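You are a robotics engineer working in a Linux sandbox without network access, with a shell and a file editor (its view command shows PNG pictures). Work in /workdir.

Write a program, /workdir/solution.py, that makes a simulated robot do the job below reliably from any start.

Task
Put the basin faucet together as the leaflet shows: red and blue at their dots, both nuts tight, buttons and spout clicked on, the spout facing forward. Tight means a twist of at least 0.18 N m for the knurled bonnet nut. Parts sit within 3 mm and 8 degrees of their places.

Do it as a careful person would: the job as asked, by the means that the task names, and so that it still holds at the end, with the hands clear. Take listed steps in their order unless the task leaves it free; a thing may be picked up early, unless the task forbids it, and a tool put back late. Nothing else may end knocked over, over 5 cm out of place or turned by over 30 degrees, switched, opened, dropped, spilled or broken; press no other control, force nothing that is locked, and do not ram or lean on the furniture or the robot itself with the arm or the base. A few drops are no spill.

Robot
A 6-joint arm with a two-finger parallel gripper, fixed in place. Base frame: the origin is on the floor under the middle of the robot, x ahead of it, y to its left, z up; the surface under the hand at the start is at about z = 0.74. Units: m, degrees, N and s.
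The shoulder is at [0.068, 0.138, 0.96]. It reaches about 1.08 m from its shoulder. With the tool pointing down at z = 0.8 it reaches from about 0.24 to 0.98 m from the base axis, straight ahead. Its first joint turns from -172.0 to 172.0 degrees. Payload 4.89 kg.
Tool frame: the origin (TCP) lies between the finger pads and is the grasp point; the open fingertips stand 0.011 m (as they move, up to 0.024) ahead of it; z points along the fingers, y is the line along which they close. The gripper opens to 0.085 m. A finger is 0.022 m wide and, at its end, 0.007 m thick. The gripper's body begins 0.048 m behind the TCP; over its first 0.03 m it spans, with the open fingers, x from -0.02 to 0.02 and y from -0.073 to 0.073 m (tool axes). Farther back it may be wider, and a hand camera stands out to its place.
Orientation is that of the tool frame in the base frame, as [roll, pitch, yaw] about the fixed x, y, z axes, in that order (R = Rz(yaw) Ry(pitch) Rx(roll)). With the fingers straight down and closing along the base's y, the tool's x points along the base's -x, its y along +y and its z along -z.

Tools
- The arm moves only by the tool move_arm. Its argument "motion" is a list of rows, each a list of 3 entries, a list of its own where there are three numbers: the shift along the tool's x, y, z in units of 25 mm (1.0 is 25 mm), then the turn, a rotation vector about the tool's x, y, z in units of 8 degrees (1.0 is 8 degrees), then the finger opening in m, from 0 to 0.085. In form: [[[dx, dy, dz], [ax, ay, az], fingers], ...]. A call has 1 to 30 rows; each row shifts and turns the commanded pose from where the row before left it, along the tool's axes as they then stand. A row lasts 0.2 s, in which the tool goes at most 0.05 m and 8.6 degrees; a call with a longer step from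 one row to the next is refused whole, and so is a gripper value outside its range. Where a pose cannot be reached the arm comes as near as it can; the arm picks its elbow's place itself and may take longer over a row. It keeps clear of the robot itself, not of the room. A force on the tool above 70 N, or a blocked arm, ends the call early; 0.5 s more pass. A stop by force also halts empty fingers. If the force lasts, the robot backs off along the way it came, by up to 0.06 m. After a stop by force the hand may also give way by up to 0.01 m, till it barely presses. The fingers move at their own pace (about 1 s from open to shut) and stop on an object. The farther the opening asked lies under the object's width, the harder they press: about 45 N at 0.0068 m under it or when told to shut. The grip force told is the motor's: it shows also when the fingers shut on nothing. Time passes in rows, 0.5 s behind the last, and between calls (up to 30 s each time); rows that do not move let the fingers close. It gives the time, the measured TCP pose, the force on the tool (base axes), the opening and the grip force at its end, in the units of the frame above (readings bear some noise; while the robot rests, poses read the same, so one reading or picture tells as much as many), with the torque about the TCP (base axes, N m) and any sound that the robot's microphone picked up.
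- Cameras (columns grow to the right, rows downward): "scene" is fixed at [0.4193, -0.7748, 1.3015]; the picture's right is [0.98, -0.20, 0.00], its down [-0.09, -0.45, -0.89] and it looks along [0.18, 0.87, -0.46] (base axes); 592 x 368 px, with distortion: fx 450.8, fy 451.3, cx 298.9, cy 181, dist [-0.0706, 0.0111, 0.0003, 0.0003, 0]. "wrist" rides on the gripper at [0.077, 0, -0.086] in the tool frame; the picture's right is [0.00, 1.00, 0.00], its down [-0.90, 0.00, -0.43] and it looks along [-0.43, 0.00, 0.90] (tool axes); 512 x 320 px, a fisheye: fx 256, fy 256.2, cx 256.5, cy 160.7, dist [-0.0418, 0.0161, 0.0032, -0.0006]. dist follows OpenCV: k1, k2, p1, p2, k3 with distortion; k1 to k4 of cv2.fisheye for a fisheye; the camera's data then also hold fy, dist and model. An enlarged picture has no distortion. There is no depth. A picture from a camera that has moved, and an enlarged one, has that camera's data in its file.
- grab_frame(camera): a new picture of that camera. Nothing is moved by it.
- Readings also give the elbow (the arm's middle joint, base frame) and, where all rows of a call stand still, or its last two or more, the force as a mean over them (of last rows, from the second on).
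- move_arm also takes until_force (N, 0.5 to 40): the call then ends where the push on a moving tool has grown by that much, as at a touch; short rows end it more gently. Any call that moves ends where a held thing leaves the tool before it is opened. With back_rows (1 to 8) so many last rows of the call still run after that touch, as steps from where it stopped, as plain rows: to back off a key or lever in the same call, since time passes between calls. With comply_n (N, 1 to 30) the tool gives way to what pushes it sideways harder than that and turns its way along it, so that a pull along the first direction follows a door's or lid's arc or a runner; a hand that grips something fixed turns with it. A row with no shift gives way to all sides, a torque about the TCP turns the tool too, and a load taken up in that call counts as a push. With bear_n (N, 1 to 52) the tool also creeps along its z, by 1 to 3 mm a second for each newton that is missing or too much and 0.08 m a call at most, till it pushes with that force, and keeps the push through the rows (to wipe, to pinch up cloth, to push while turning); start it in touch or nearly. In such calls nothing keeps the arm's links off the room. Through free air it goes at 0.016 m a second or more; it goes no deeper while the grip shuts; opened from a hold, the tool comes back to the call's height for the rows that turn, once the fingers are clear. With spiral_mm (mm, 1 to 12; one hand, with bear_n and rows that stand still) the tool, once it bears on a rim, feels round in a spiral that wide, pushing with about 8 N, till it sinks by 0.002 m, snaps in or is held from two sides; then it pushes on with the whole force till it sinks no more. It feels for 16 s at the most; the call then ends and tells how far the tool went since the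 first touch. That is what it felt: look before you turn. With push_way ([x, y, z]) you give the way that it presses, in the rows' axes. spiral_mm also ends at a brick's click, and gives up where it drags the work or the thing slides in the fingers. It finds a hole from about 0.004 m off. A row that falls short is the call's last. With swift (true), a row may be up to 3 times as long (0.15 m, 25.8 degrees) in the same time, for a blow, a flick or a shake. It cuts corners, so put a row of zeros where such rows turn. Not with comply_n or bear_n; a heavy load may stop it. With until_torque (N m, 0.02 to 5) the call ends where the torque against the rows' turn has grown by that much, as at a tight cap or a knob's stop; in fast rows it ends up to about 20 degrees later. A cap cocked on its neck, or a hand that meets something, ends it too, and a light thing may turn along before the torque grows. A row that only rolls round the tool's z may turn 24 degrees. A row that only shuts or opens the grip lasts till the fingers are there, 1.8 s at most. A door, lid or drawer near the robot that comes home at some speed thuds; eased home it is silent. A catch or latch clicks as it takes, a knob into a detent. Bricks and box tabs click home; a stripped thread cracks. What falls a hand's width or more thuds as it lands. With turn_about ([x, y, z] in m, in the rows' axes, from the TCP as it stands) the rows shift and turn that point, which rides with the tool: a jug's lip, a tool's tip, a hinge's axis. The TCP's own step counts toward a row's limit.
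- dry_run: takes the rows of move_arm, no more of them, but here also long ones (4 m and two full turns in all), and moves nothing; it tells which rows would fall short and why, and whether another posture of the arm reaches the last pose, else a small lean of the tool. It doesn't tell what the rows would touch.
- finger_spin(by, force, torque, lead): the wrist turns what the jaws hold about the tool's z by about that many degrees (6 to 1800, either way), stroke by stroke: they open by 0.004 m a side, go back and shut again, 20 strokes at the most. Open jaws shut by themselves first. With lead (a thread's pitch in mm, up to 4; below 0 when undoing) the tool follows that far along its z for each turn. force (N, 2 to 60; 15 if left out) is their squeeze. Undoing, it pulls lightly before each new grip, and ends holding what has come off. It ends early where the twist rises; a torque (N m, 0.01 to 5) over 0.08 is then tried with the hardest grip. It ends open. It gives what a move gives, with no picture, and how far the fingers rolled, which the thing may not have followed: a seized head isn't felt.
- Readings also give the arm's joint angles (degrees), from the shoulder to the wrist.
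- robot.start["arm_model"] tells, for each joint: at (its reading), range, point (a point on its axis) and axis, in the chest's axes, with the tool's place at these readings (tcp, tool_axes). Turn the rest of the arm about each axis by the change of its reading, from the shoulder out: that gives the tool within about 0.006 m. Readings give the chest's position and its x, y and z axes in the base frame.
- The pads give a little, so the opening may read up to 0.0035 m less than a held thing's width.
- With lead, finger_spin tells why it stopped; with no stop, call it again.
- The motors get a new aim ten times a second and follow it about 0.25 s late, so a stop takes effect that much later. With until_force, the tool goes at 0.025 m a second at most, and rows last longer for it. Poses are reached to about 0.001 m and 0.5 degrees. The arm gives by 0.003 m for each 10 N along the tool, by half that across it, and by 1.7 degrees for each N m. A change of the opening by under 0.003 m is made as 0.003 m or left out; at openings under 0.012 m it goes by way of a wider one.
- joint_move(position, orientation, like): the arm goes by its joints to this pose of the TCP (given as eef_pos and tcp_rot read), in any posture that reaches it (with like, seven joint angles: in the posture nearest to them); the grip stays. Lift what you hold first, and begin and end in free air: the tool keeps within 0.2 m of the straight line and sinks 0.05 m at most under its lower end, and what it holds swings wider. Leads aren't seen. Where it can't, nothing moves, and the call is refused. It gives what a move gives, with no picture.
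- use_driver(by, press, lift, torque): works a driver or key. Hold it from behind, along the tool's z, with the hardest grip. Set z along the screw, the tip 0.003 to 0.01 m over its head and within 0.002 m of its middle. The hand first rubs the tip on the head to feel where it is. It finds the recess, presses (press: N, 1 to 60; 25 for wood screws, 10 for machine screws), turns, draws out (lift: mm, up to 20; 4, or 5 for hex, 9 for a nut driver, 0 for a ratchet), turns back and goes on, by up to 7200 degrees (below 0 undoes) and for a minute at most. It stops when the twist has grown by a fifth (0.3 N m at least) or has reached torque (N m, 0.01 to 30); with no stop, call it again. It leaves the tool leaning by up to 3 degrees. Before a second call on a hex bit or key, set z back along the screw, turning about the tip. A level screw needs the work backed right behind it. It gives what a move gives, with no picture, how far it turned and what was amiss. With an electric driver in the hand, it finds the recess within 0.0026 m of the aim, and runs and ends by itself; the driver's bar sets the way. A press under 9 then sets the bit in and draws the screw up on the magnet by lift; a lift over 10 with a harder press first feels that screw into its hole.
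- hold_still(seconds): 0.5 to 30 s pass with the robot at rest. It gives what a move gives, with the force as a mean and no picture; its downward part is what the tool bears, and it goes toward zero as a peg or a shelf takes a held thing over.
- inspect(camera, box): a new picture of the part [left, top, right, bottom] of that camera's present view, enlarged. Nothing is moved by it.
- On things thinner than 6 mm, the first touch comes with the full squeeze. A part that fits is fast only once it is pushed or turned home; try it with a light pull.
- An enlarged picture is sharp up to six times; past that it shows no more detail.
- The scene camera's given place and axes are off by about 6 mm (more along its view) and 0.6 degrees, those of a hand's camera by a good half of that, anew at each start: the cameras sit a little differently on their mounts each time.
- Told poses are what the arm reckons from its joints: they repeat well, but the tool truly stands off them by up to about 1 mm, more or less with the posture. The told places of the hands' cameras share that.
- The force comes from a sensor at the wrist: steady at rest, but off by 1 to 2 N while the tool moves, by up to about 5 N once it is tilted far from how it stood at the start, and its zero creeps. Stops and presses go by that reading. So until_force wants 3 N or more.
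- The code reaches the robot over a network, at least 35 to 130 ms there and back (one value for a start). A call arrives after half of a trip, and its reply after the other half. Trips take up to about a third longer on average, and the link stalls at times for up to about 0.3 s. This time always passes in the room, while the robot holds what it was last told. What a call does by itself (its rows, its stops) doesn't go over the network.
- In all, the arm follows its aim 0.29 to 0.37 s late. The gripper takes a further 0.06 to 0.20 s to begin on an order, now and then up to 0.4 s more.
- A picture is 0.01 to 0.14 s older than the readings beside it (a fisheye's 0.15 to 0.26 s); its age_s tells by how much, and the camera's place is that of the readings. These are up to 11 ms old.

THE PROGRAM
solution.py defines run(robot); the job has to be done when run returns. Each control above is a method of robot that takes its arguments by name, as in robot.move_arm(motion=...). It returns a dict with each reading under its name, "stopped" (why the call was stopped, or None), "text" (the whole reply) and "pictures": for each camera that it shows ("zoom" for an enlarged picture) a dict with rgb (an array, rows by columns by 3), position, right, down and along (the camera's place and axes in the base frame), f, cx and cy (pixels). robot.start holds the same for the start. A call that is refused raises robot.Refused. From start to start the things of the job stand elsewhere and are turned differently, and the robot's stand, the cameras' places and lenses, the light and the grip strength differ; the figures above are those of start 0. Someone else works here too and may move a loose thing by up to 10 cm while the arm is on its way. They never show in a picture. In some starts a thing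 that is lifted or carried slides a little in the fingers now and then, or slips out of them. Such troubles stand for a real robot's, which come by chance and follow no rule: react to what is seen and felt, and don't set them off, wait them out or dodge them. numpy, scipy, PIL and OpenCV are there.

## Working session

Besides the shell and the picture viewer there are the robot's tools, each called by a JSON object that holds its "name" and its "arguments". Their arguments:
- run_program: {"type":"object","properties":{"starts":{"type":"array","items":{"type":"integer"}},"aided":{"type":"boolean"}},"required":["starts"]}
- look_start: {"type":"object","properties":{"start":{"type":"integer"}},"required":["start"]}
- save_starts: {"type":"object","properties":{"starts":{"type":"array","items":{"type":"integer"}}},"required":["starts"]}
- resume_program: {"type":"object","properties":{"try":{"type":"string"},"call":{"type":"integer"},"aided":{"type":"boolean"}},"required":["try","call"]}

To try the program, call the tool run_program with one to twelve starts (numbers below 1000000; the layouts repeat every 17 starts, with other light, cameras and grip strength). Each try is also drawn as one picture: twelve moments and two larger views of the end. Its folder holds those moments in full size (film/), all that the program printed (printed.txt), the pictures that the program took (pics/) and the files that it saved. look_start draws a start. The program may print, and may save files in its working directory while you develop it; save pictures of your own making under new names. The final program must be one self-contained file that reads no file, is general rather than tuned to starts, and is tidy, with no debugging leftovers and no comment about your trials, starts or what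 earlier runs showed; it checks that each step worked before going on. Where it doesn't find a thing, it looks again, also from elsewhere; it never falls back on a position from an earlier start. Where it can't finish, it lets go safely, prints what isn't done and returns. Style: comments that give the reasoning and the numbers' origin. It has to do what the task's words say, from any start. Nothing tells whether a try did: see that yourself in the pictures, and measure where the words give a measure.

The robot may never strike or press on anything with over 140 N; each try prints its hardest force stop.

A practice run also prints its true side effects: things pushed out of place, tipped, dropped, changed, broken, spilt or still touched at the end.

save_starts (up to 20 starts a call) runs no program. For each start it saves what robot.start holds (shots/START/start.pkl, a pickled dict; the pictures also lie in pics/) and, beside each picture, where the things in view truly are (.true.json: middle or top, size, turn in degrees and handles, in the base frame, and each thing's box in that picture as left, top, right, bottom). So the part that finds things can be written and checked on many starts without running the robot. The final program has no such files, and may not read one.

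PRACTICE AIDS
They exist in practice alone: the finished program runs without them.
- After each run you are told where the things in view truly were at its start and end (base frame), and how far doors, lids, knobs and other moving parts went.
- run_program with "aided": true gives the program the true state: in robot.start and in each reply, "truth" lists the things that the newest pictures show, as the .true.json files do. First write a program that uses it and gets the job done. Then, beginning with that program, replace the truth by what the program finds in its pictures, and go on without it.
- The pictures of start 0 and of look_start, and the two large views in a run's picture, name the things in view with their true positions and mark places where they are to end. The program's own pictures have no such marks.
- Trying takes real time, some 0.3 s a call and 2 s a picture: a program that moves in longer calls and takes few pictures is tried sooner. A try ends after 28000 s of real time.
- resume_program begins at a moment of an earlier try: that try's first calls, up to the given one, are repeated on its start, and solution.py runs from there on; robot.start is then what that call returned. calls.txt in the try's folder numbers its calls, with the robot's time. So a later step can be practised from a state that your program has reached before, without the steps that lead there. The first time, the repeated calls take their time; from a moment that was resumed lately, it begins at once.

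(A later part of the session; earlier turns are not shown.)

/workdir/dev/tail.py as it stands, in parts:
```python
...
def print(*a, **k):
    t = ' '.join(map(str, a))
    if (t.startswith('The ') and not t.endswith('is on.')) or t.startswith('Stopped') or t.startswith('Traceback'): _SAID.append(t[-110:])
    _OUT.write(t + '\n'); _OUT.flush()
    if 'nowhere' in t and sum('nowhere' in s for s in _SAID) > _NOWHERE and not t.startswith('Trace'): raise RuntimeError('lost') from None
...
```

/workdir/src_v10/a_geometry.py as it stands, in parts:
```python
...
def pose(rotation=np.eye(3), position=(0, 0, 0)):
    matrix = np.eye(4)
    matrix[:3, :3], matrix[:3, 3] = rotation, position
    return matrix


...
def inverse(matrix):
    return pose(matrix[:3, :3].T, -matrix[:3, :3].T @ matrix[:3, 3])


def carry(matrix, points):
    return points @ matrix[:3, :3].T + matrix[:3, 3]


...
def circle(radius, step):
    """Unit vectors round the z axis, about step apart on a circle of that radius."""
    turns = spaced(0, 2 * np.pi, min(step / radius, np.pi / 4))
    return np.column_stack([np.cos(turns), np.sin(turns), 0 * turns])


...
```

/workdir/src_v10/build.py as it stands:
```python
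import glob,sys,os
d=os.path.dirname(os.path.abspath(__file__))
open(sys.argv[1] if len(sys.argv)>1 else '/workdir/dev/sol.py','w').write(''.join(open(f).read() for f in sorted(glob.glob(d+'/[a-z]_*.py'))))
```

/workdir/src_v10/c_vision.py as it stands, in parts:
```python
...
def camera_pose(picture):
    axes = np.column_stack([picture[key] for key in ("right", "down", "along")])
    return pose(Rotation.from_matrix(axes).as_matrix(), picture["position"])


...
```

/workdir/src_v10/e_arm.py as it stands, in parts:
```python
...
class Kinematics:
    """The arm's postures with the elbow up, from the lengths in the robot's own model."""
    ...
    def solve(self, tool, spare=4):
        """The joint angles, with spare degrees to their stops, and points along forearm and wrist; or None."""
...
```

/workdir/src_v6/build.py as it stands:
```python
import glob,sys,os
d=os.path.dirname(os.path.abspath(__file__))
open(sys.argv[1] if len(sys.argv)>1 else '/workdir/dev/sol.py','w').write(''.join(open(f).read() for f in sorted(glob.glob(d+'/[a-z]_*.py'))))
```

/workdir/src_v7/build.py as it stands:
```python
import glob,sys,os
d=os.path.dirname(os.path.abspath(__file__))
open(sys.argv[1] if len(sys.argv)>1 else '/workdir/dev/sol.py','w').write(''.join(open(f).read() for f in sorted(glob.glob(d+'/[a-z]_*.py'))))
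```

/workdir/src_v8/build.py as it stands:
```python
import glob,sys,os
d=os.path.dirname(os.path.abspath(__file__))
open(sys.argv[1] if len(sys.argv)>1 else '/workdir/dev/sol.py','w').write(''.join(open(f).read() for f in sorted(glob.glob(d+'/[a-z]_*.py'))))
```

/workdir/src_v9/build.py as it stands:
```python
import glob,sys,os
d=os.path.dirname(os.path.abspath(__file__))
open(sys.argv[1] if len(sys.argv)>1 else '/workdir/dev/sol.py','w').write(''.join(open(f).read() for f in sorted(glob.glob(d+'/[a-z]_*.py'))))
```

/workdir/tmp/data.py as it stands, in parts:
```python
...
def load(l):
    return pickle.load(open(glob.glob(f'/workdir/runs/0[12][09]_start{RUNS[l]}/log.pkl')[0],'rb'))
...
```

{"name": "run_program", "arguments": {"starts": [337,338,339,340,341,342,343,344,345,346,347,348]}}

```text
start 337: the program ran to its end; ended at 1659 s after 666 calls; force stops 0; side effects: none; picture: runs/069_start337/film.png
truly, at the start (base frame, m): red valve cartridge middle [0.603, 0.422, 0.77], turned -66.0 degrees; chrome valve cover middle [0.567, 0.186, 0.76], turned 59.0 degrees; cross handle middle [0.59, 0.588, 0.748], turned -37.0 degrees; blue valve cartridge middle [0.58, 0.672, 0.77], turned 154.0 degrees; chrome valve cover middle [0.863, -0.025, 0.76], turned 166.0 degrees; cross handle middle [1.054, 0.108, 0.748], turned 79.0 degrees; black spout seal middle [0.823, 0.054, 0.744], turned -26.0 degrees; drain lift rod middle [0.612, 0.514, 0.793], turned -43.0 degrees; knurled bonnet nut middle [0.43, 0.396, 0.748], turned 77.0 degrees; red index button middle [0.394, 0.527, 0.746], turned -29.0 degrees; knurled bonnet nut middle [0.857, 0.286, 0.748], turned -154.0 degrees; blue index button middle [0.817, 0.205, 0.746], turned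 114.0 degrees; faucet spout middle [0.721, 0.4, 0.757], turned -96.0 degrees; spout rest middle [0.673, 0.456, 0.768], turned -43.0 degrees
truly, at the end (base frame, m): chrome valve cover middle [0.562, 0.38, 0.79], turned 83.0 degrees; cross handle middle [0.562, 0.381, 0.821], turned -37.0 degrees; chrome valve cover middle [0.722, 0.261, 0.79], turned -165.0 degrees; cross handle middle [0.723, 0.262, 0.821], turned 144.0 degrees; black spout seal middle [0.639, 0.317, 0.779], turned 32.0 degrees; drain lift rod middle [0.659, 0.342, 0.813], turned -120.0 degrees; red index button middle [0.563, 0.381, 0.835], turned -73.0 degrees; blue index button middle [0.723, 0.262, 0.835], turned 137.0 degrees; faucet spout middle [0.61, 0.277, 0.835], turned -37.0 degrees; spout rest middle [0.673, 0.456, 0.768], turned -43.0 degrees
The hot cartridge: it slipped out of the fingers.
The hot cartridge is on.
The cold cartridge is on.
The hot nut is on.
The cold nut is on.
The hot cover is on.
The cold cover is on.
The hot handle is on.
The cold handle is on.
The hot button is on.
The cold button is on.
The seal is on.
The spout is on.
The lift rod is on.

start 338: the program ran to its end; ended at 1582 s after 623 calls; force stops 0; side effects: none; picture: runs/069_start338/film.png
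truly, at the start (base frame, m): red valve cartridge middle [0.938, 0.239, 0.77], turned -41.0 degrees; chrome valve cover middle [0.397, 0.398, 0.76], turned 50.0 degrees; cross handle middle [0.408, 0.585, 0.748], turned 15.0 degrees; blue valve cartridge middle [0.307, 0.604, 0.77], turned 16.0 degrees; chrome valve cover middle [0.883, 0.316, 0.76], turned 110.0 degrees; cross handle middle [0.692, 0.089, 0.748], turned -167.0 degrees; black spout seal middle [0.5, 0.563, 0.744], turned -119.0 degrees; drain lift rod middle [0.603, 0.511, 0.793], turned -36.0 degrees; knurled bonnet nut middle [0.378, 0.276, 0.748], turned -81.0 degrees; red index button middle [0.488, 0.435, 0.746], turned -101.0 degrees; knurled bonnet nut middle [0.872, 0.075, 0.748], turned 150.0 degrees; blue index button middle [0.87, 0.252, 0.746], turned 47.0 degrees; faucet spout middle [0.696, 0.569, 0.758], turned 16.0 degrees
truly, at the end (base frame, m): chrome valve cover middle [0.586, 0.329, 0.79], turned 41.0 degrees; cross handle middle [0.586, 0.329, 0.821], turned -37.0 degrees; chrome valve cover middle [0.741, 0.203, 0.79], turned 101.0 degrees; cross handle middle [0.742, 0.203, 0.821], turned -129.0 degrees; black spout seal middle [0.66, 0.261, 0.779], turned -123.0 degrees; drain lift rod middle [0.68, 0.287, 0.813], turned -71.0 degrees; red index button middle [0.586, 0.329, 0.835], turned -109.0 degrees; blue index button middle [0.742, 0.203, 0.835], turned 38.0 degrees; faucet spout middle [0.629, 0.224, 0.835], turned -39.0 degrees; spout rest middle [0.671, 0.461, 0.768], turned -36.0 degrees
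The hot cartridge is on.
The cold cartridge is on.
The hot nut is on.
The cold nut is on.
The hot cover is on.
The cold cover is on.
The hot handle is on.
The cold handle is on.
The hot button is on.
The cold button is on.
The seal is on.
The spout is on.
The lift rod is on.

start 339: the program ran to its end; ended at 1629 s after 660 calls; force stops 0; side effects: none; picture: runs/069_start339/film.png
truly, at the start (base frame, m): red valve cartridge middle [0.858, 0.47, 0.77], turned 137.0 degrees; chrome valve cover middle [0.343, 0.4, 0.76], turned -154.0 degrees; cross handle middle [0.186, 0.595, 0.748], turned 6.0 degrees; blue valve cartridge middle [0.559, 0.681, 0.77], turned -113.0 degrees; chrome valve cover middle [0.861, 0.185, 0.76], turned 57.0 degrees; cross handle middle [0.836, 0.405, 0.748], turned -131.0 degrees; black spout seal middle [0.74, 0.487, 0.744], turned 60.0 degrees; drain lift rod middle [0.507, 0.613, 0.793], turned -34.0 degrees; knurled bonnet nut middle [0.303, 0.561, 0.748], turned 10.0 degrees; red index button middle [0.511, 0.528, 0.746], turned -137.0 degrees; knurled bonnet nut middle [0.809, 0.26, 0.748], turned 172.0 degrees; blue index button middle [0.915, 0.406, 0.746], turned -170.0 degrees; faucet spout middle [0.61, 0.515, 0.768], turned -117.0 degrees; spout rest middle [0.577, 0.566, 0.768], turned -34.0 degrees
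truly, at the end (base frame, m): chrome valve cover middle [0.507, 0.433, 0.79], turned -158.0 degrees; cross handle middle [0.507, 0.433, 0.821], turned -33.0 degrees; chrome valve cover middle [0.674, 0.322, 0.79], turned 54.0 degrees; cross handle middle [0.674, 0.323, 0.821], turned -123.0 degrees; black spout seal middle [0.588, 0.373, 0.779], turned 90.0 degrees; drain lift rod middle [0.605, 0.398, 0.813], turned -63.0 degrees; red index button middle [0.507, 0.433, 0.835], turned -141.0 degrees; blue index button middle [0.674, 0.322, 0.835], turned -174.0 degrees; faucet spout middle [0.56, 0.332, 0.835], turned -34.0 degrees; spout rest middle [0.577, 0.566, 0.768], turned -34.0 degrees
The hot cartridge is on.
The cold cartridge is on.
The hot nut is on.
The cold nut is on.
The hot cover is on.
The cold cover is on.
The hot handle is on.
The cold handle is on.
The hot button is on.
The cold button is on.
The seal is on.
The spout is on.
The lift rod is on.

start 340: the program ran to its end; ended at 1469 s after 619 calls; force stops 0; side effects: none; picture: runs/069_start340/film.png
truly, at the start (base frame, m): red valve cartridge middle [0.763, 0.181, 0.77], turned -2.0 degrees; chrome valve cover middle [0.661, 0.695, 0.76], turned 68.0 degrees; cross handle middle [0.702, 0.522, 0.748], turned -14.0 degrees; blue valve cartridge middle [0.432, 0.444, 0.77], turned 22.0 degrees; chrome valve cover middle [0.837, -0.281, 0.76], turned 115.0 degrees; cross handle middle [0.774, -0.134, 0.748], turned 95.0 degrees; black spout seal middle [0.854, -0.131, 0.744], turned -157.0 degrees; drain lift rod middle [0.76, 0.459, 0.793], turned -65.0 degrees; knurled bonnet nut middle [0.49, 0.527, 0.748], turned 145.0 degrees; red index button middle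 [0.563, 0.43, 0.746], turned -32.0 degrees; knurled bonnet nut middle [0.724, -0.003, 0.748], turned 49.0 degrees; blue index button middle [0.812, 0.126, 0.746], turned 78.0 degrees; faucet spout middle [0.833, 0.315, 0.799], turned -169.0 degrees
truly, at the end (base frame, m): chrome valve cover middle [0.634, 0.308, 0.79], turned 50.0 degrees; cross handle middle [0.634, 0.308, 0.821], turned 11.0 degrees; chrome valve cover middle [0.674, 0.112, 0.79], turned 127.0 degrees; cross handle middle [0.674, 0.112, 0.821], turned 102.0 degrees; black spout seal middle [0.649, 0.209, 0.779], turned -121.0 degrees; drain lift rod middle [0.681, 0.215, 0.813], turned -48.0 degrees; red index button middle [0.635, 0.308, 0.835], turned -51.0 degrees; blue index button middle [0.675, 0.112, 0.835], turned 90.0 degrees; faucet spout middle [0.601, 0.198, 0.835], turned -78.0 degrees; spout rest middle [0.795, 0.383, 0.768], turned -65.0 degrees
The hot cartridge is on.
The cold cartridge is on.
The hot nut is on.
The cold nut is on.
The hot cover is on.
The cold cover is on.
The hot handle is on.
The cold handle is on.
The hot button is on.
The cold button is on.
The seal is on.
The spout is on.
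The lift rod is on.

start 341: the program ran to its end; ended at 1599 s after 661 calls; force stops 0; side effects: none; picture: runs/069_start341/film.png
truly, at the start (base frame, m): red valve cartridge middle [0.465, 0.527, 0.77], turned 21.0 degrees; chrome valve cover middle [0.314, 0.857, 0.76], turned 149.0 degrees; cross handle middle [0.371, 0.429, 0.748], turned -3.0 degrees; blue valve cartridge middle [0.241, 0.566, 0.77], turned -153.0 degrees; chrome valve cover middle [0.745, 0.634, 0.76], turned 161.0 degrees; cross handle middle [0.813, 0.458, 0.748], turned 50.0 degrees; black spout seal middle [0.667, 0.484, 0.744], turned -124.0 degrees; drain lift rod middle [0.404, 0.798, 0.793], turned -5.0 degrees; knurled bonnet nut middle [0.187, 0.701, 0.748], turned 145.0 degrees; red index button middle [0.403, 0.55, 0.746], turned 152.0 degrees; knurled bonnet nut middle [0.922, 0.597, 0.748], turned -37.0 degrees; blue index button middle [0.798, 0.551, 0.746], turned 16.0 degrees; faucet spout middle [0.443, 0.863, 0.758], turned 70.0 degrees
truly, at the end (base frame, m): chrome valve cover middle [0.459, 0.622, 0.79], turned 138.0 degrees; cross handle middle [0.459, 0.622, 0.821], turned -12.0 degrees; chrome valve cover middle [0.654, 0.58, 0.79], turned 149.0 degrees; cross handle middle [0.655, 0.58, 0.821], turned 78.0 degrees; black spout seal middle [0.556, 0.595, 0.779], turned -106.0 degrees; drain lift rod middle [0.563, 0.628, 0.813], turned -71.0 degrees; red index button middle [0.459, 0.622, 0.835], turned 140.0 degrees; blue index button middle [0.655, 0.58, 0.835], turned 33.0 degrees; faucet spout middle [0.545, 0.547, 0.835], turned -12.0 degrees; spout rest middle [0.487, 0.79, 0.768], turned -5.0 degrees
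The hot cartridge is on.
The cold cartridge is on.
The hot nut is on.
The cold nut is on.
The hot cover is on.
The cold cover is on.
The hot handle is on.
The cold handle is on.
The hot button is on.
The cold button is on.
The seal is on.
The spout is on.
The lift rod is on.

start 342: the program ran to its end; ended at 1464 s after 606 calls; force stops 0; side effects: none; picture: runs/069_start342/film.png
truly, at the start (base frame, m): red valve cartridge middle [0.746, 0.441, 0.77], turned 50.0 degrees; chrome valve cover middle [0.095, 0.629, 0.76], turned -65.0 degrees; cross handle middle [0.193, 0.44, 0.748], turned -142.0 degrees; blue valve cartridge middle [0.347, 0.767, 0.77], turned 100.0 degrees; chrome valve cover middle [0.604, 0.535, 0.76], turned -89.0 degrees; cross handle middle [0.705, 0.237, 0.748], turned -93.0 degrees; black spout seal middle [0.609, 0.274, 0.744], turned 139.0 degrees; drain lift rod middle [0.262, 0.671, 0.793], turned -25.0 degrees; knurled bonnet nut middle [0.071, 0.443, 0.748], turned 78.0 degrees; red index button middle [0.248, 0.546, 0.746], turned 127.0 degrees; knurled bonnet nut middle [0.678, 0.489, 0.748], turned -30.0 degrees; blue index button middle [0.534, 0.526, 0.746], turned -132.0 degrees; faucet spout middle [0.366, 0.614, 0.76], turned -26.0 degrees; spout rest middle [0.338, 0.635, 0.768], turned -25.0 degrees
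truly, at the end (base frame, m): red valve cartridge middle [0.353, 0.478, 0.805], turned 76.0 degrees; chrome valve cover middle [0.352, 0.477, 0.79], turned -78.0 degrees; cross handle middle [0.352, 0.477, 0.821], turned 167.0 degrees; blue valve cartridge middle [0.547, 0.431, 0.805], turned 76.0 degrees; chrome valve cover middle [0.547, 0.43, 0.79], turned -103.0 degrees; cross handle middle [0.546, 0.431, 0.821], turned -103.0 degrees; black spout seal middle [0.609, 0.274, 0.744], turned 139.0 degrees; drain lift rod middle [0.262, 0.671, 0.793], turned -26.0 degrees; red index button middle [0.3, 0.577, 0.746], turned -116.0 degrees; blue index button middle [0.534, 0.526, 0.746], turned -132.0 degrees; faucet spout middle [0.16, 0.543, 0.753], turned -180.0 degrees; spout rest middle [0.338, 0.634, 0.768], turned -26.0 degrees
The hot cartridge is on.
The cold cartridge is on.
The hot nut is on.
The cold nut is on.
The hot cover is on.
The cold cover is on.
The hot handle is on.
The cold handle is on.
The hot button: it slipped out of the fingers.
The hot button: the fingers met something on their way.
The hot button: the fingers met something on their way.
The hot button: the fingers met something on their way.
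The hot button: the fingers met something on their way.
The hot button: the fingers met something on their way.
The hot button: the fingers met something on their way.
The hot button: the fingers met something on their way.
Stopped: the hot button could not be put on. Not done: spout, lift rod, hot button, cold button, seal

start 343: the program ran to its end; ended at 1700 s after 698 calls; force stops 0; side effects: none; picture: runs/069_start343/film.png
truly, at the start (base frame, m): red valve cartridge middle [0.745, 0.754, 0.77], turned -76.0 degrees; chrome valve cover middle [0.156, 0.887, 0.76], turned -6.0 degrees; cross handle middle [-0.045, 0.652, 0.748], turned 48.0 degrees; blue valve cartridge middle [0.075, 0.678, 0.77], turned -164.0 degrees; chrome valve cover middle [0.77, 0.561, 0.76], turned 124.0 degrees; cross handle middle [0.613, 0.856, 0.748], turned -131.0 degrees; black spout seal middle [0.301, 0.546, 0.744], turned 60.0 degrees; drain lift rod middle [0.343, 0.863, 0.793], turned -20.0 degrees; knurled bonnet nut middle [0.154, 0.496, 0.748], turned 156.0 degrees; red index button middle [0.183, 0.668, 0.746], turned 133.0 degrees; knurled bonnet nut middle [0.625, 0.493, 0.748], turned 72.0 degrees; blue index button middle [0.678, 0.657, 0.746], turned -66.0 degrees; faucet spout middle [0.465, 0.803, 0.779], turned -98.0 degrees
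truly, at the end (base frame, m): chrome valve cover middle [0.349, 0.682, 0.79], turned -7.0 degrees; cross handle middle [0.349, 0.682, 0.821], turned -6.0 degrees; chrome valve cover middle [0.548, 0.665, 0.79], turned 147.0 degrees; cross handle middle [0.548, 0.664, 0.821], turned 175.0 degrees; black spout seal middle [0.448, 0.668, 0.779], turned 58.0 degrees; drain lift rod middle [0.45, 0.702, 0.813], turned -35.0 degrees; red index button middle [0.349, 0.682, 0.835], turned 129.0 degrees; blue index button middle [0.548, 0.665, 0.835], turned -71.0 degrees; faucet spout middle [0.444, 0.619, 0.835], turned -5.0 degrees; spout rest middle [0.422, 0.834, 0.768], turned -20.0 degrees
The hot cartridge is on.
The cold cartridge is on.
The hot nut is on.
The cold nut is on.
The hot cover: it is no longer where it was seen.
The hot cover is on.
The cold cover is on.
The hot handle is on.
The cold handle: it slipped out of the fingers.
The cold handle is on.
The hot button is on.
The cold button is on.
The seal is on.
The spout is on.
The lift rod is on.

start 344: the program ran to its end; ended at 1599 s after 667 calls; force stops 0; side effects: none; picture: runs/069_start344/film.png
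truly, at the start (base frame, m): red valve cartridge middle [0.496, 0.501, 0.77], turned 60.0 degrees; chrome valve cover middle [0.181, 0.815, 0.76], turned 172.0 degrees; cross handle middle [0.293, 0.869, 0.748], turned -156.0 degrees; blue valve cartridge middle [0.358, 0.574, 0.77], turned -76.0 degrees; chrome valve cover middle [0.851, 0.625, 0.76], turned 35.0 degrees; cross handle middle [0.941, 0.414, 0.748], turned -77.0 degrees; black spout seal middle [0.643, 0.461, 0.744], turned 43.0 degrees; drain lift rod middle [0.524, 0.687, 0.793], turned -15.0 degrees; knurled bonnet nut middle [0.343, 0.488, 0.748], turned -1.0 degrees; red index button middle [0.46, 0.768, 0.746], turned -146.0 degrees; knurled bonnet nut middle [0.858, 0.45, 0.748], turned 89.0 degrees; blue index button middle [0.815, 0.501, 0.746], turned -84.0 degrees; faucet spout middle [0.601, 0.749, 0.76], turned 45.0 degrees
truly, at the end (base frame, m): chrome valve cover middle [0.495, 0.596, 0.79], turned 157.0 degrees; cross handle middle [0.495, 0.597, 0.821], turned 164.0 degrees; chrome valve cover middle [0.689, 0.548, 0.79], turned 20.0 degrees; cross handle middle [0.689, 0.547, 0.821], turned -104.0 degrees; black spout seal middle [0.591, 0.566, 0.779], turned 61.0 degrees; drain lift rod middle [0.597, 0.598, 0.813], turned -44.0 degrees; red index button middle [0.496, 0.596, 0.835], turned -160.0 degrees; blue index button middle [0.689, 0.548, 0.835], turned -68.0 degrees; faucet spout middle [0.578, 0.519, 0.835], turned -15.0 degrees; spout rest middle [0.606, 0.665, 0.768], turned -15.0 degrees
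The hot cartridge is on.
The cold cartridge is on.
The hot nut is on.
The cold nut is on.
The hot cover is on.
The cold cover is on.
The hot handle is on.
The cold handle is on.
The hot button is on.
The cold button is on.
The seal is on.
The spout is on.
The lift rod is on.

start 345: the program ran to its end; ended at 1692 s after 658 calls; force stops 0; side effects: none; picture: runs/069_start345/film.png
truly, at the start (base frame, m): red valve cartridge middle [0.918, 0.282, 0.77], turned -149.0 degrees; chrome valve cover middle [0.444, 0.539, 0.76], turned 67.0 degrees; cross handle middle [0.65, 0.619, 0.748], turned -123.0 degrees; blue valve cartridge middle [0.464, 0.643, 0.77], turned 105.0 degrees; chrome valve cover middle [0.907, 0.082, 0.76], turned 160.0 degrees; cross handle middle [0.785, 0.076, 0.748], turned -70.0 degrees; black spout seal middle [0.831, 0.299, 0.744], turned 72.0 degrees; drain lift rod middle [0.654, 0.474, 0.793], turned -41.0 degrees; knurled bonnet nut middle [0.424, 0.37, 0.748], turned -158.0 degrees; red index button middle [0.505, 0.45, 0.746], turned 41.0 degrees; knurled bonnet nut middle [0.957, -0.017, 0.748], turned -143.0 degrees; blue index button middle [1.101, 0.163, 0.746], turned 21.0 degrees; faucet spout middle [0.681, 0.434, 0.761], turned 172.0 degrees
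truly, at the end (base frame, m): chrome valve cover middle [0.667, 0.298, 0.79], turned 29.0 degrees; cross handle middle [0.668, 0.298, 0.821], turned -129.0 degrees; chrome valve cover middle [0.824, 0.173, 0.79], turned 151.0 degrees; cross handle middle [0.823, 0.173, 0.821], turned -39.0 degrees; black spout seal middle [0.742, 0.231, 0.779], turned 65.0 degrees; drain lift rod middle [0.762, 0.256, 0.813], turned -99.0 degrees; red index button middle [0.668, 0.298, 0.835], turned 3.0 degrees; blue index button middle [0.824, 0.173, 0.835], turned 12.0 degrees; faucet spout middle [0.711, 0.193, 0.835], turned -39.0 degrees; spout rest middle [0.716, 0.418, 0.768], turned -41.0 degrees; leaflet middle [1.026, 0.437, 0.873], turned -30.0 degrees
The hot cartridge is on.
The cold cartridge is on.
The hot nut is on.
The cold nut is on.
The hot cover is on.
The cold cover is on.
The hot handle is on.
The cold handle is on.
The hot button is on.
The cold button is on.
The seal: it can't be made out in the fingers.
The seal is on.
The spout is on.
The lift rod is on.

start 346: the program ran to its end; ended at 1464 s after 593 calls; force stops 0; side effects: none; picture: runs/069_start346/film.png
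truly, at the start (base frame, m): red valve cartridge middle [0.282, 0.588, 0.77], turned -33.0 degrees; chrome valve cover middle [0.118, 0.458, 0.76], turned -55.0 degrees; cross handle middle [-0.105, 0.472, 0.748], turned -57.0 degrees; blue valve cartridge middle [0.093, 0.537, 0.77], turned -156.0 degrees; chrome valve cover middle [0.456, 0.506, 0.76], turned -142.0 degrees; cross handle middle [0.556, 0.827, 0.748], turned -169.0 degrees; black spout seal middle [0.291, 0.786, 0.744], turned 127.0 degrees; drain lift rod middle [0.066, 0.853, 0.793], turned -2.0 degrees; knurled bonnet nut middle [-0.016, 0.67, 0.748], turned -13.0 degrees; red index button middle [0.003, 0.778, 0.746], turned 2.0 degrees; knurled bonnet nut middle [0.589, 0.621, 0.748], turned -134.0 degrees; blue index button middle [0.498, 0.772, 0.746], turned -123.0 degrees; faucet spout middle [0.119, 0.838, 0.764], turned -3.0 degrees
truly, at the end (base frame, m): chrome valve cover middle [0.175, 0.662, 0.79], turned -53.0 degrees; cross handle middle [0.176, 0.662, 0.821], turned -88.0 degrees; chrome valve cover middle [0.375, 0.669, 0.79], turned -110.0 degrees; cross handle middle [0.376, 0.669, 0.821], turned -179.0 degrees; black spout seal middle [0.276, 0.66, 0.779], turned 131.0 degrees; drain lift rod middle [0.273, 0.693, 0.813], turned -30.0 degrees; red index button middle [0.176, 0.662, 0.835], turned -26.0 degrees; blue index button middle [0.376, 0.669, 0.835], turned -120.0 degrees; faucet spout middle [0.277, 0.611, 0.835], turned 1.0 degrees; spout rest middle [0.151, 0.854, 0.768], turned 0.0 degrees
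The hot cartridge is on.
The cold cartridge is on.
The hot nut is on.
The cold nut is on.
The hot cover is on.
The cold cover is on.
The hot handle is on.
The cold handle is on.
The hot button is on.
The cold button is on.
The seal is on.
The spout is on.
The lift rod is on.

start 347: the program ran to its end; ended at 1508 s after 611 calls; force stops 0; side effects: none; picture: runs/069_start347/film.png
truly, at the start (base frame, m): red valve cartridge middle [0.831, 0.281, 0.77], turned 151.0 degrees; chrome valve cover middle [0.167, 0.563, 0.76], turned 113.0 degrees; cross handle middle [0.395, 0.731, 0.748], turned -45.0 degrees; blue valve cartridge middle [0.413, 0.584, 0.77], turned -140.0 degrees; chrome valve cover middle [0.809, 0.16, 0.76], turned 43.0 degrees; cross handle middle [0.732, 0.469, 0.748], turned -40.0 degrees; black spout seal middle [0.881, 0.327, 0.744], turned 98.0 degrees; drain lift rod middle [0.506, 0.62, 0.793], turned -17.0 degrees; knurled bonnet nut middle [0.385, 0.523, 0.748], turned 30.0 degrees; red index button middle [0.463, 0.532, 0.746], turned 126.0 degrees; knurled bonnet nut middle [0.942, 0.392, 0.748], turned 57.0 degrees; blue index button middle [0.829, 0.394, 0.746], turned -141.0 degrees; faucet spout middle [0.66, 0.55, 0.753], turned -43.0 degrees; spout rest middle [0.586, 0.596, 0.768], turned -17.0 degrees
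truly, at the end (base frame, m): chrome valve cover middle [0.545, 0.453, 0.79], turned 81.0 degrees; cross handle middle [0.545, 0.453, 0.821], turned -32.0 degrees; chrome valve cover middle [0.716, 0.348, 0.79], turned 72.0 degrees; cross handle middle [0.716, 0.348, 0.821], turned -31.0 degrees; black spout seal middle [0.628, 0.395, 0.779], turned 101.0 degrees; drain lift rod middle [0.644, 0.423, 0.813], turned -121.0 degrees; red index button middle [0.545, 0.453, 0.835], turned 124.0 degrees; blue index button middle [0.716, 0.348, 0.835], turned -143.0 degrees; faucet spout middle [0.601, 0.354, 0.835], turned -32.0 degrees; spout rest middle [0.585, 0.596, 0.768], turned -17.0 degrees
The hot cartridge is on.
The cold cartridge is on.
The hot nut is on.
The cold nut is on.
The hot cover is on.
The cold cover is on.
The hot handle is on.
The cold handle is on.
The hot button is on.
The cold button is on.
The seal is on.
The spout is on.
The lift rod is on.

start 348: the program ran to its end; ended at 1735 s after 695 calls; force stops 0; side effects: none; picture: runs/069_start348/film.png
truly, at the start (base frame, m): red valve cartridge middle [0.511, 0.659, 0.77], turned -120.0 degrees; chrome valve cover middle [0.147, 0.669, 0.76], turned -174.0 degrees; cross handle middle [0.185, 0.832, 0.748], turned 28.0 degrees; blue valve cartridge middle [0.15, 0.604, 0.77], turned -75.0 degrees; chrome valve cover middle [0.609, 0.436, 0.76], turned 71.0 degrees; cross handle middle [0.73, 0.672, 0.748], turned -9.0 degrees; black spout seal middle [0.558, 0.736, 0.744], turned -165.0 degrees; drain lift rod middle [0.248, 0.743, 0.793], turned 1.0 degrees; knurled bonnet nut middle [0.127, 0.393, 0.748], turned -39.0 degrees; red index button middle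 [0.223, 0.506, 0.746], turned -76.0 degrees; knurled bonnet nut middle [0.68, 0.578, 0.748], turned -96.0 degrees; blue index button middle [0.635, 0.684, 0.746], turned -12.0 degrees; faucet spout middle [0.36, 0.694, 0.76], turned -78.0 degrees
truly, at the end (base frame, m): chrome valve cover middle [0.35, 0.594, 0.79], turned 157.0 degrees; cross handle middle [0.349, 0.594, 0.821], turned 1.0 degrees; chrome valve cover middle [0.55, 0.596, 0.79], turned 72.0 degrees; cross handle middle [0.55, 0.596, 0.821], turned 1.0 degrees; black spout seal middle [0.45, 0.589, 0.779], turned -137.0 degrees; drain lift rod middle [0.449, 0.622, 0.813], turned -59.0 degrees; red index button middle [0.349, 0.594, 0.835], turned -75.0 degrees; blue index button middle [0.549, 0.596, 0.835], turned -11.0 degrees; faucet spout middle [0.45, 0.54, 0.835], turned 0.0 degrees; spout rest middle [0.333, 0.744, 0.768], turned 1.0 degrees; leaflet middle [0.528, 0.92, 0.873], turned -2.0 degrees
The hot cartridge is on.
The cold cartridge is on.
The hot nut is on.
The cold nut is on.
The hot cover is on.
The cold cover is on.
The hot handle: the fingers did not close on it.
The hot handle is on.
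The cold handle is on.
The hot button is on.
The cold button is on.
The seal is on.
The spout is on.
The lift rod is on.
```

```bash
cd /workdir; ls runs/069_start342 runs/069_start342/pics | tail -40; wc -l runs/069_start342/calls.txt; sed -n 395,606p runs/069_start342/calls.txt | cut -c1-170 | grep -v "hold_still" | head -150
```

```text
585_zoom.json
585_zoom.png
588_zoom.json
588_zoom.png
591_zoom.json
591_zoom.png
595_zoom.json
595_zoom.png
598_zoom.json
598_zoom.png
601_zoom.json
601_zoom.png
608_zoom.json
608_zoom.png
611_zoom.json
611_zoom.png
614_zoom.json
614_zoom.png
617_zoom.json
617_zoom.png
620_zoom.json
620_zoom.png
623_zoom.json
623_zoom.png
627_zoom.json
627_zoom.png
634_zoom.json
634_zoom.png
637_zoom.json
637_zoom.png
640_zoom.json
640_zoom.png
643_zoom.json
643_zoom.png
646_zoom.json
646_zoom.png
649_zoom.json
649_zoom.png
652_zoom.json
652_zoom.png
606 runs/069_start342/calls.txt
395 1017.8 s inspect
396 1021.3 s move_arm
397 1023.2 s move_arm
398 1027.7 s move_arm
399 1032.4 s move_arm
401 1033.5 s inspect
403 1034.7 s inspect
404 1037.2 s move_arm
405 1040.9 s move_arm
406 1042.0 s move_arm
407 1045.3 s move_arm
408 1048.9 s move_arm
410 1050.0 s inspect
411 1053.6 s move_arm
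413 1054.7 s inspect
414 1058.7 s move_arm
416 1059.8 s inspect
417 1063.4 s move_arm
419 1064.5 s inspect
420 1067.5 s move_arm
422 1068.5 s inspect
423 1073.4 s move_arm
425 1074.5 s inspect
426 1088.3 s move_arm
427 1090.2 s move_arm
428 1096.5 s move_arm
429 1101.6 s move_arm
430 1104.8 s move_arm
431 1107.5 s move_arm
433 1108.6 s inspect
434 1111.6 s move_arm
436 1112.7 s inspect
437 1116.8 s move_arm
439 1117.9 s inspect
440 1121.5 s move_arm
442 1122.6 s inspect
443 1125.6 s move_arm
445 1126.7 s inspect
446 1130.9 s move_arm
448 1132.0 s inspect
449 1143.5 s move_arm
450 1145.4 s move_arm
452 1146.5 s inspect
453 1150.8 s move_arm
454 1151.7 s move_arm
455 1152.6 s move_arm
456 1155.8 s move_arm
457 1160.3 s move_arm
459 1161.4 s inspect
460 1164.4 s move_arm
462 1165.5 s inspect
463 1168.9 s move_arm
465 1170.0 s inspect
466 1173.0 s move_arm
468 1174.1 s inspect
469 1178.5 s move_arm
471 1179.6 s inspect
472 1182.8 s move_arm
474 1183.9 s inspect
475 1196.0 s move_arm
477 1197.1 s inspect
478 1201.3 s move_arm
479 1202.2 s move_arm
480 1203.1 s move_arm
481 1206.4 s move_arm
482 1210.9 s move_arm
484 1212.0 s inspect
485 1215.0 s move_arm
487 1216.1 s inspect
488 1219.6 s move_arm
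490 1220.7 s inspect
491 1223.7 s move_arm
493 1224.8 s inspect
494 1229.2 s move_arm
496 1230.3 s inspect
497 1233.6 s move_arm
499 1234.7 s inspect
500 1247.4 s move_arm
502 1248.5 s inspect
503 1251.9 s move_arm
504 1252.8 s move_arm
505 1253.7 s move_arm
506 1257.0 s move_arm
507 1261.8 s move_arm
509 1262.9 s inspect
510 1265.9 s move_arm
512 1267.0 s inspect
513 1270.5 s move_arm
515 1271.7 s inspect
516 1274.7 s move_arm
518 1275.8 s inspect
519 1280.2 s move_arm
521 1281.3 s inspect
522 1284.5 s move_arm
524 1285.6 s inspect
525 1298.2 s move_arm
527 1299.3 s inspect
528 1303.5 s move_arm
529 1304.4 s move_arm
530 1305.3 s move_arm
531 1308.6 s move_arm
532 1313.0 s move_arm
534 1314.2 s inspect
535 1317.2 s move_arm
537 1318.2 s inspect
538 1321.8 s move_arm
540 1322.9 s inspect
541 1325.9 s move_arm
543 1327.0 s inspect
544 1331.4 s move_arm
546 1332.5 s inspect
547 1335.7 s move_arm
549 1336.8 s inspect
550 1349.9 s move_arm
552 1351.0 s inspect
553 1355.3 s move_arm
554 1356.2 s move_arm
555 1357.1 s move_arm
556 1360.4 s move_arm
557 1365.0 s move_arm
559 1366.1 s inspect
560 1369.1 s move_arm
562 1370.2 s inspect
563 1373.7 s move_arm
565 1374.8 s inspect
566 1377.9 s move_arm
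568 1379.0 s inspect
569 1383.4 s move_arm
571 1384.5 s inspect
572 1387.7 s move_arm
574 1388.9 s inspect
575 1402.0 s move_arm
577 1403.1 s inspect
578 1407.4 s move_arm
579 1408.3 s move_arm
580 1409.2 s move_arm
581 1412.5 s move_arm
582 1417.1 s move_arm
584 1418.2 s inspect
585 1421.2 s move_arm
587 1422.3 s inspect
588 1425.8 s move_arm
590 1427.0 s inspect
591 1430.0 s move_arm
593 1431.1 s inspect
594 1435.5 s move_arm
596 1436.6 s inspect
597 1439.8 s move_arm
599 1440.9 s inspect
600 1453.2 s move_arm
```

View /workdir/runs/069_start342/film.png

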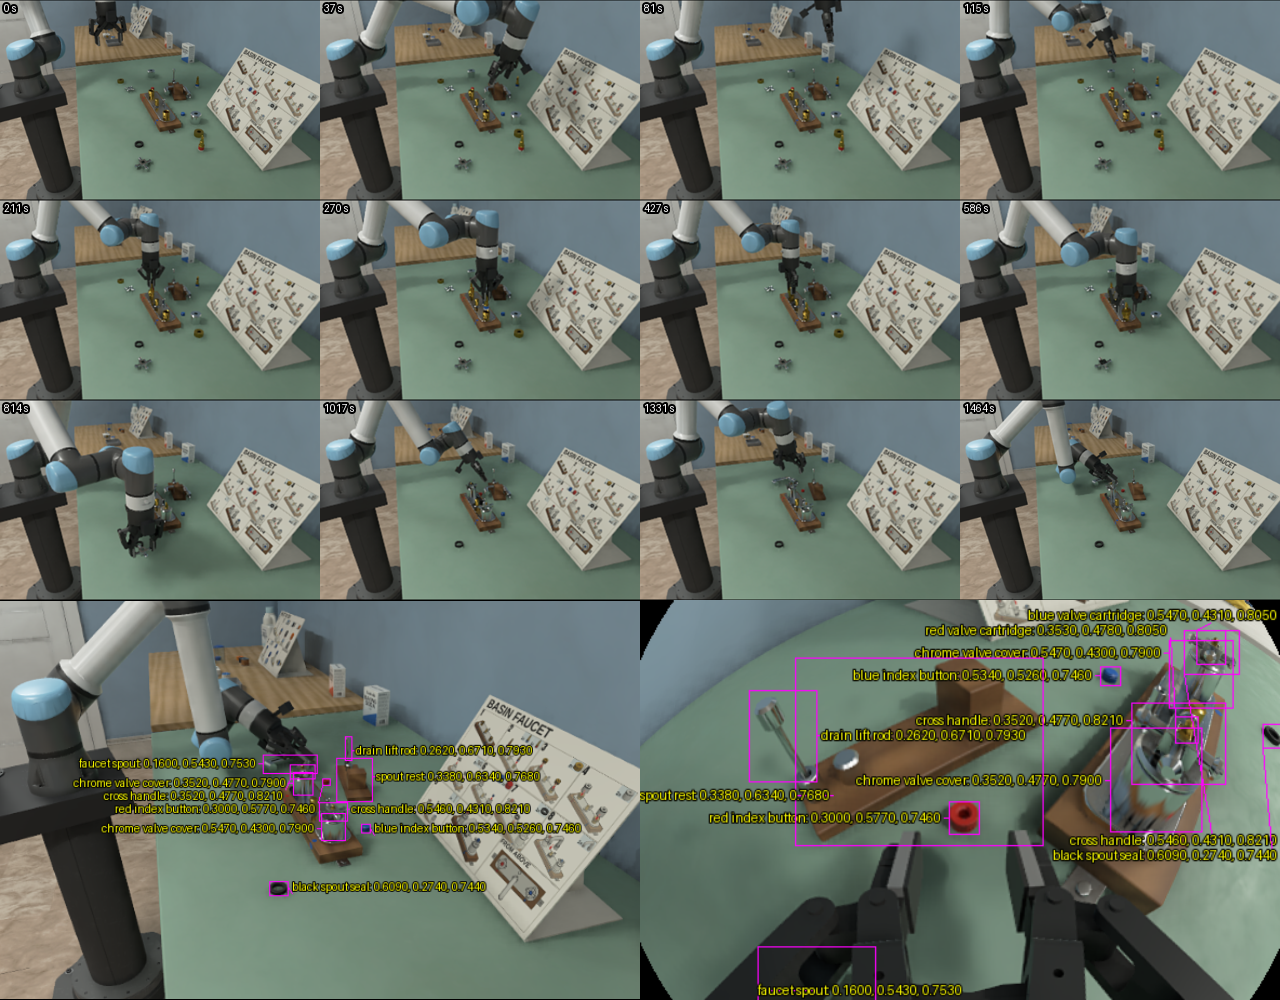

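```bash
cd /workdir && cat > solution.py <<'EOF'
def run(robot):
    print(robot.start['text'])
EOF
sed -n 330,396p runs/069_start342/calls.txt | grep -v hold_still | tr '\n' ';'; ls runs/069_start342/film
```

```text
331 861.6 s inspect;332 868.9 s move_arm;334 870.0 s inspect;335 873.4 s move_arm;336 875.5 s move_arm;337 878.8 s move_arm;338 880.6 s move_arm;339 881.5 s move_arm;340 882.8 s move_arm;341 886.0 s move_arm;342 890.5 s move_arm;344 891.6 s inspect;345 895.2 s move_arm;347 896.3 s inspect;348 899.3 s move_arm;350 900.4 s inspect;351 904.6 s move_arm;353 905.7 s inspect;354 908.9 s move_arm;356 910.0 s inspect;357 918.5 s move_arm;359 919.7 s inspect;360 922.9 s move_arm;362 924.0 s inspect;363 927.5 s move_arm;365 928.6 s inspect;366 931.8 s move_arm;368 932.9 s inspect;369 936.1 s move_arm;371 937.4 s inspect;372 943.0 s move_arm;374 944.1 s inspect;375 958.2 s move_arm;377 959.3 s inspect;378 962.5 s move_arm;380 963.6 s inspect;381 967.2 s move_arm;383 968.3 s inspect;384 971.3 s move_arm;386 972.4 s inspect;387 976.6 s move_arm;389 977.7 s inspect;390 980.9 s move_arm;392 982.0 s inspect;393 1016.7 s move_arm;395 1017.8 s inspect;396 1021.3 s move_arm;00_0s.png
01_37s.png
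02_81s.png
03_115s.png
04_211s.png
05_270s.png
06_427s.png
07_586s.png
08_814s.png
09_1017s.png
10_1331s.png
11_1464s.png
```

{"name": "resume_program", "arguments": {"try": "069_start342", "call": 453}}

```text
start 342: the program ran to its end; ended at 1151 s after 0 calls; force stops 0; side effects: none; picture: runs/070_start342/film.png
truly, at the start (base frame, m): red valve cartridge middle [0.746, 0.441, 0.77], turned 50.0 degrees; chrome valve cover middle [0.095, 0.629, 0.76], turned -65.0 degrees; cross handle middle [0.193, 0.44, 0.748], turned -142.0 degrees; blue valve cartridge middle [0.347, 0.767, 0.77], turned 100.0 degrees; chrome valve cover middle [0.604, 0.535, 0.76], turned -89.0 degrees; cross handle middle [0.705, 0.237, 0.748], turned -93.0 degrees; black spout seal middle [0.609, 0.274, 0.744], turned 139.0 degrees; drain lift rod middle [0.262, 0.671, 0.793], turned -25.0 degrees; knurled bonnet nut middle [0.071, 0.443, 0.748], turned 78.0 degrees; red index button middle [0.248, 0.546, 0.746], turned 127.0 degrees; knurled bonnet nut middle [0.678, 0.489, 0.748], turned -30.0 degrees; blue index button middle [0.534, 0.526, 0.746], turned -132.0 degrees; faucet spout middle [0.366, 0.614, 0.76], turned -26.0 degrees; spout rest middle [0.338, 0.635, 0.768], turned -25.0 degrees
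truly, at the end (base frame, m): red valve cartridge middle [0.353, 0.478, 0.805], turned 76.0 degrees; chrome valve cover middle [0.352, 0.477, 0.79], turned -78.0 degrees; cross handle middle [0.352, 0.477, 0.821], turned 167.0 degrees; blue valve cartridge middle [0.547, 0.431, 0.805], turned 76.0 degrees; chrome valve cover middle [0.547, 0.43, 0.79], turned -103.0 degrees; cross handle middle [0.546, 0.431, 0.821], turned -103.0 degrees; black spout seal middle [0.609, 0.274, 0.744], turned 139.0 degrees; drain lift rod middle [0.262, 0.671, 0.793], turned -26.0 degrees; red index button middle [0.3, 0.577, 0.746], turned -116.0 degrees; blue index button middle [0.534, 0.526, 0.746], turned -132.0 degrees; faucet spout middle [0.16, 0.543, 0.753], turned -180.0 degrees; spout rest middle [0.338, 0.634, 0.768], turned -26.0 degrees
time_s: 1150.8
eef_pos: [0.2819, 0.5675, 0.7792]
tcp_rot: [179.8, -59.9, 30.0]
ft_force: [0.6, 0.6, -0.4]
wrist_torque: [-0.01, 0.02, -0.11]
grip_width: 0.0363
finger_force: 0.1
joint angles: [68.3, 54.0, 0.0, 119.8, 227.3, 122.6, -158.4]
elbow: [0.1809, 0.3219, 1.21]
joints allow a turn about the tool's z of: [330.0, -10.0]
the forearm leant on something, up to 57 N
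chest position: [0.0001, -0.0001, 0.9601]
chest axes: [[1.0, 0.0, 0.0], [0.0, 1.0, 0.0], [0.0, 0.0, 1.0]]
hardest press of base, trunk or arm so far: 55 N
stops so far: 1
stopped in row 13: the arm was blocked; the commanded pose is now the measured one
```

View /workdir/runs/070_start342/film.png

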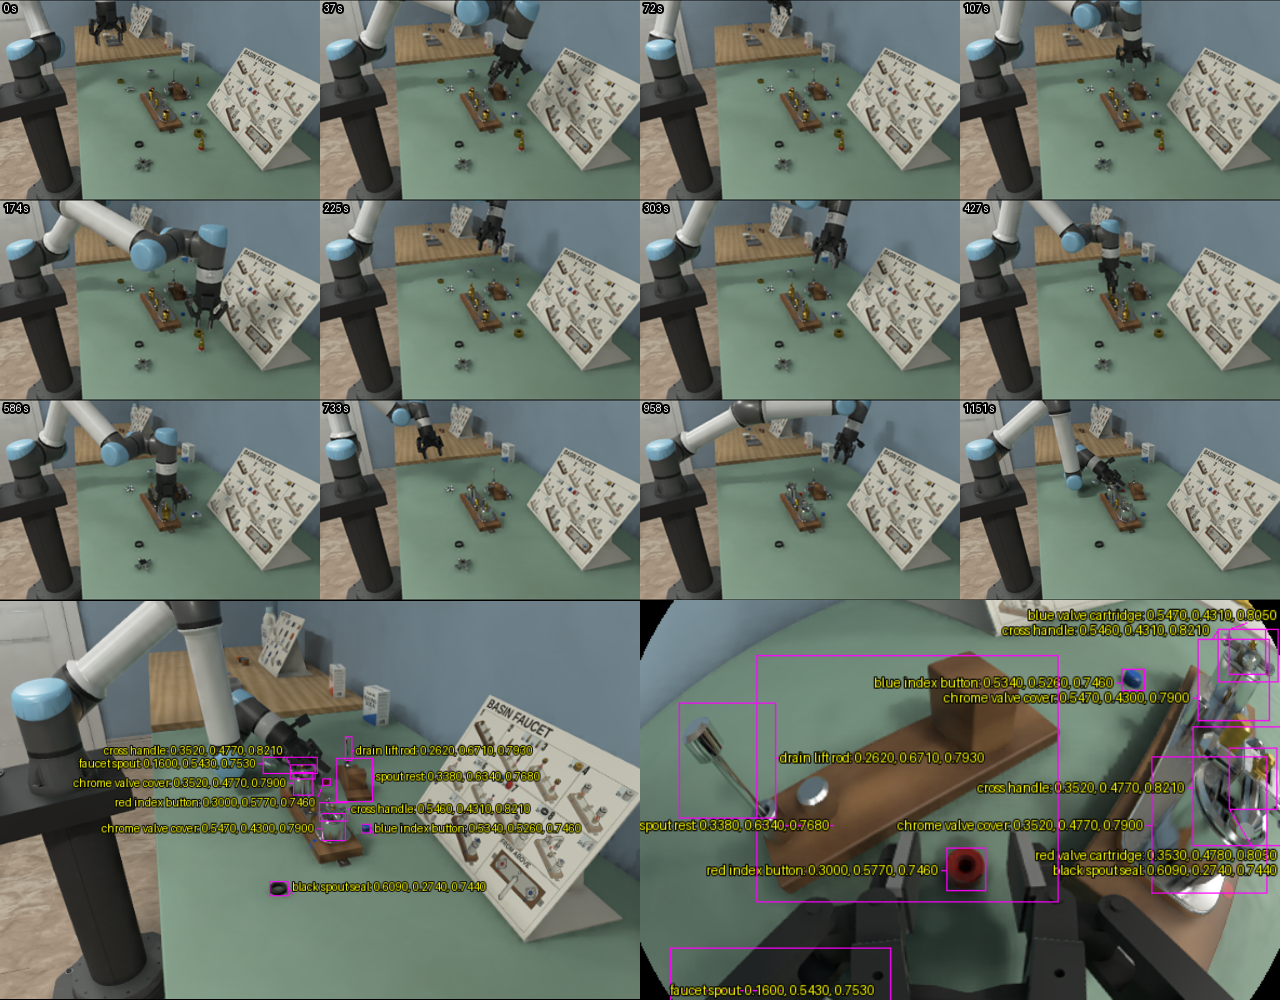

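```bash
cd /workdir && cat tmp/lib.py | head -60; ls shots | head -50 | tr '\n' ' '; grep -l "leant" runs/*/printed.txt runs/*/trace.txt 2>/dev/null | head; grep -h "blocked" runs/*/trace.txt | sort | uniq -c | head; grep -l "blocked" runs/*/trace.txt
```

```text
import sys, pickle, os, subprocess
os.environ.get('NB') or subprocess.run(['python3','/workdir/src/build.py'])
exec(open('/workdir/dev/sol.py').read())
np.set_printoptions(precision=2, suppress=True, linewidth=200)
def shape_of(n): return {'base': BASE, 'rest': REST}.get(n) or KIT[n]
class FakeRobot:
    def __init__(s, start): s.start = start
    class Refused(Exception): pass
def load_state(run, step):
    S = pickle.load(open(f"/workdir/runs/{run}/state_{step.replace(' ','_')}.pkl", 'rb'))
    j = Assembly(FakeRobot(S['start'])); w = j.world
    w.things = {k: Body(shape_of(k), p) for k, p in S['things'].items()}; w.mounted = S['mounted']
    w.table = Table.__new__(Table); w.table.__dict__ = S['table']; j.scout.lens = Lens(S['lens'][1]); j.scout.lens.mount = S['lens'][0]
    return j
def load_log(run):
    import glob
    L = [e for f in sorted(glob.glob(f"/workdir/runs/{run}/log*.pkl")) for e in pickle.load(open(f, 'rb'))]
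    return L
def view_of(e, lens=None):
    if lens is None:
        lens = Lens(e['lens'][1]); lens.mount = e['lens'][0]
    return View(dict(e, rgb=cv2.imdecode(e['rgb'], 1)), lens, e['tool'], e['w'])
def things_of(e): return {k: Body(shape_of(k), p) for k, p in e['things'].items()}
def drawn(e, bodies=(), v=None, colour=(255,0,255), size=400):
    img = cv2.imdecode(e['rgb'], 1).copy(); v = v or view_of(e)
    for b in bodies:
        p = edge_samples(v, b, [], 1e-3)[0]
        for x, y in v.pixels(p): cv2.circle(img, (int(round(x)), int(round(y))), 0, colour, -1)
    return cv2.resize(img, (size, size), interpolation=cv2.INTER_AREA)
def sheet(imgs, cols=4, out='/workdir/tmp/m.png'):
    imgs = list(imgs); imgs += [imgs[0]*0]*(-len(imgs) % cols)
    cv2.imwrite(out, np.vstack([np.hstack(imgs[i:i+cols]) for i in range(0, len(imgs), cols)])[..., ::-1])
def table_map(j, size=600):
    t = j.world.table; img = np.zeros((*t.bare.shape, 3), np.uint8)
    img[..., 1] = 90*t.bare + 60*t.top; img[..., 0] = (t.rise/0.3*200 + 55*(t.rise > 0)); img[..., 2] = 255*footprint(j.world.others(), t.grid, 0.001)
    return cv2.resize(img[::-1], (size, size), interpolation=cv2.INTER_NEAREST)
0 1 10 1001 11 12 13 14 15 16 17 18 19 2 20 21 22 23 24 25 26 27 28 29 3 30 31 32 33 4 5 52345 6 7 8 9 900004 runs/070_start342/printed.txt
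```

{"name": "save_starts", "arguments": {"starts": [342]}}

```text
shots/342: start.pkl, pics/000_scene.true.json, pics/000_wrist.true.json
```

```bash
cd /workdir && cat > tmp/t.py <<'EOF'
exec(open('/workdir/tmp/lib.py').read())
S = pickle.load(open('shots/342/start.pkl','rb'))
k = Kinematics(S)
print(k.__dict__)
tool = pose(Rotation.from_euler('xyz',[179.8,-59.9,30],degrees=True).as_matrix(), [0.2819,0.5675,0.7792])
a, P = k.solve(tool)
np.set_printoptions(precision=3)
print(a); print(P[[0,5,11,17]])
import glob
f = sorted(glob.glob('runs/070_start342/film/*'))[-1]; img = cv2.imread(f); print(f, img.shape)
sc = S['pictures']['scene']; print(sc['rgb'].shape, sc['f'], sc.get('dist'))
s = 3
img = cv2.resize(img, None, fx=s*sc['rgb'].shape[1]/img.shape[1], fy=s*sc['rgb'].shape[1]/img.shape[1], interpolation=cv2.INTER_CUBIC)
L = carry(inverse(camera_pose(sc)), P)
K = np.array([[sc['f'],0,sc['cx']],[0,sc.get('fy',sc['f']),sc['cy']],[0,0,1]])
px = cv2.projectPoints(L, np.zeros(3), np.zeros(3), K, np.array(sc.get('dist',[0]*5),float))[0][:,0]
for p,l in zip(px,L): cv2.circle(img, tuple(np.int32(p*s)), int(0.055*sc['f']/l[2]*s), (255,0,255), 1)
cv2.imwrite('tmp/m.png', img[:800,200:1200])
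EOF
python3 tmp/t.py
```

```text
{'shoulder': array([ 0.06, -0.  ,  0.96]), 'upper': np.float64(0.4250015794294691), 'fore': np.float64(0.3920391029635741), 'hand': np.float64(0.24213343000000004), 'offset': np.float64(0.13394799948851652), 'neck': np.float64(0.09999620653438054), 'ranges': array([[-170.,  124.],
       [ -95.,  112.],
       [   8.,  152.],
       [ -66.,  273.],
       [  20.,  160.],
       [-175.,  175.]])}
[  68.343   53.976  119.826  227.246  122.646 -158.316]
[[0.187 0.319 1.21 ]
 [0.203 0.359 0.82 ]
 [0.078 0.408 0.82 ]
 [0.1   0.463 0.901]]
runs/070_start342/film/11_1151s.png (400, 640, 3)
(368, 592, 3) 423.6 [-0.071  0.011  0.     0.     0.   ]
```

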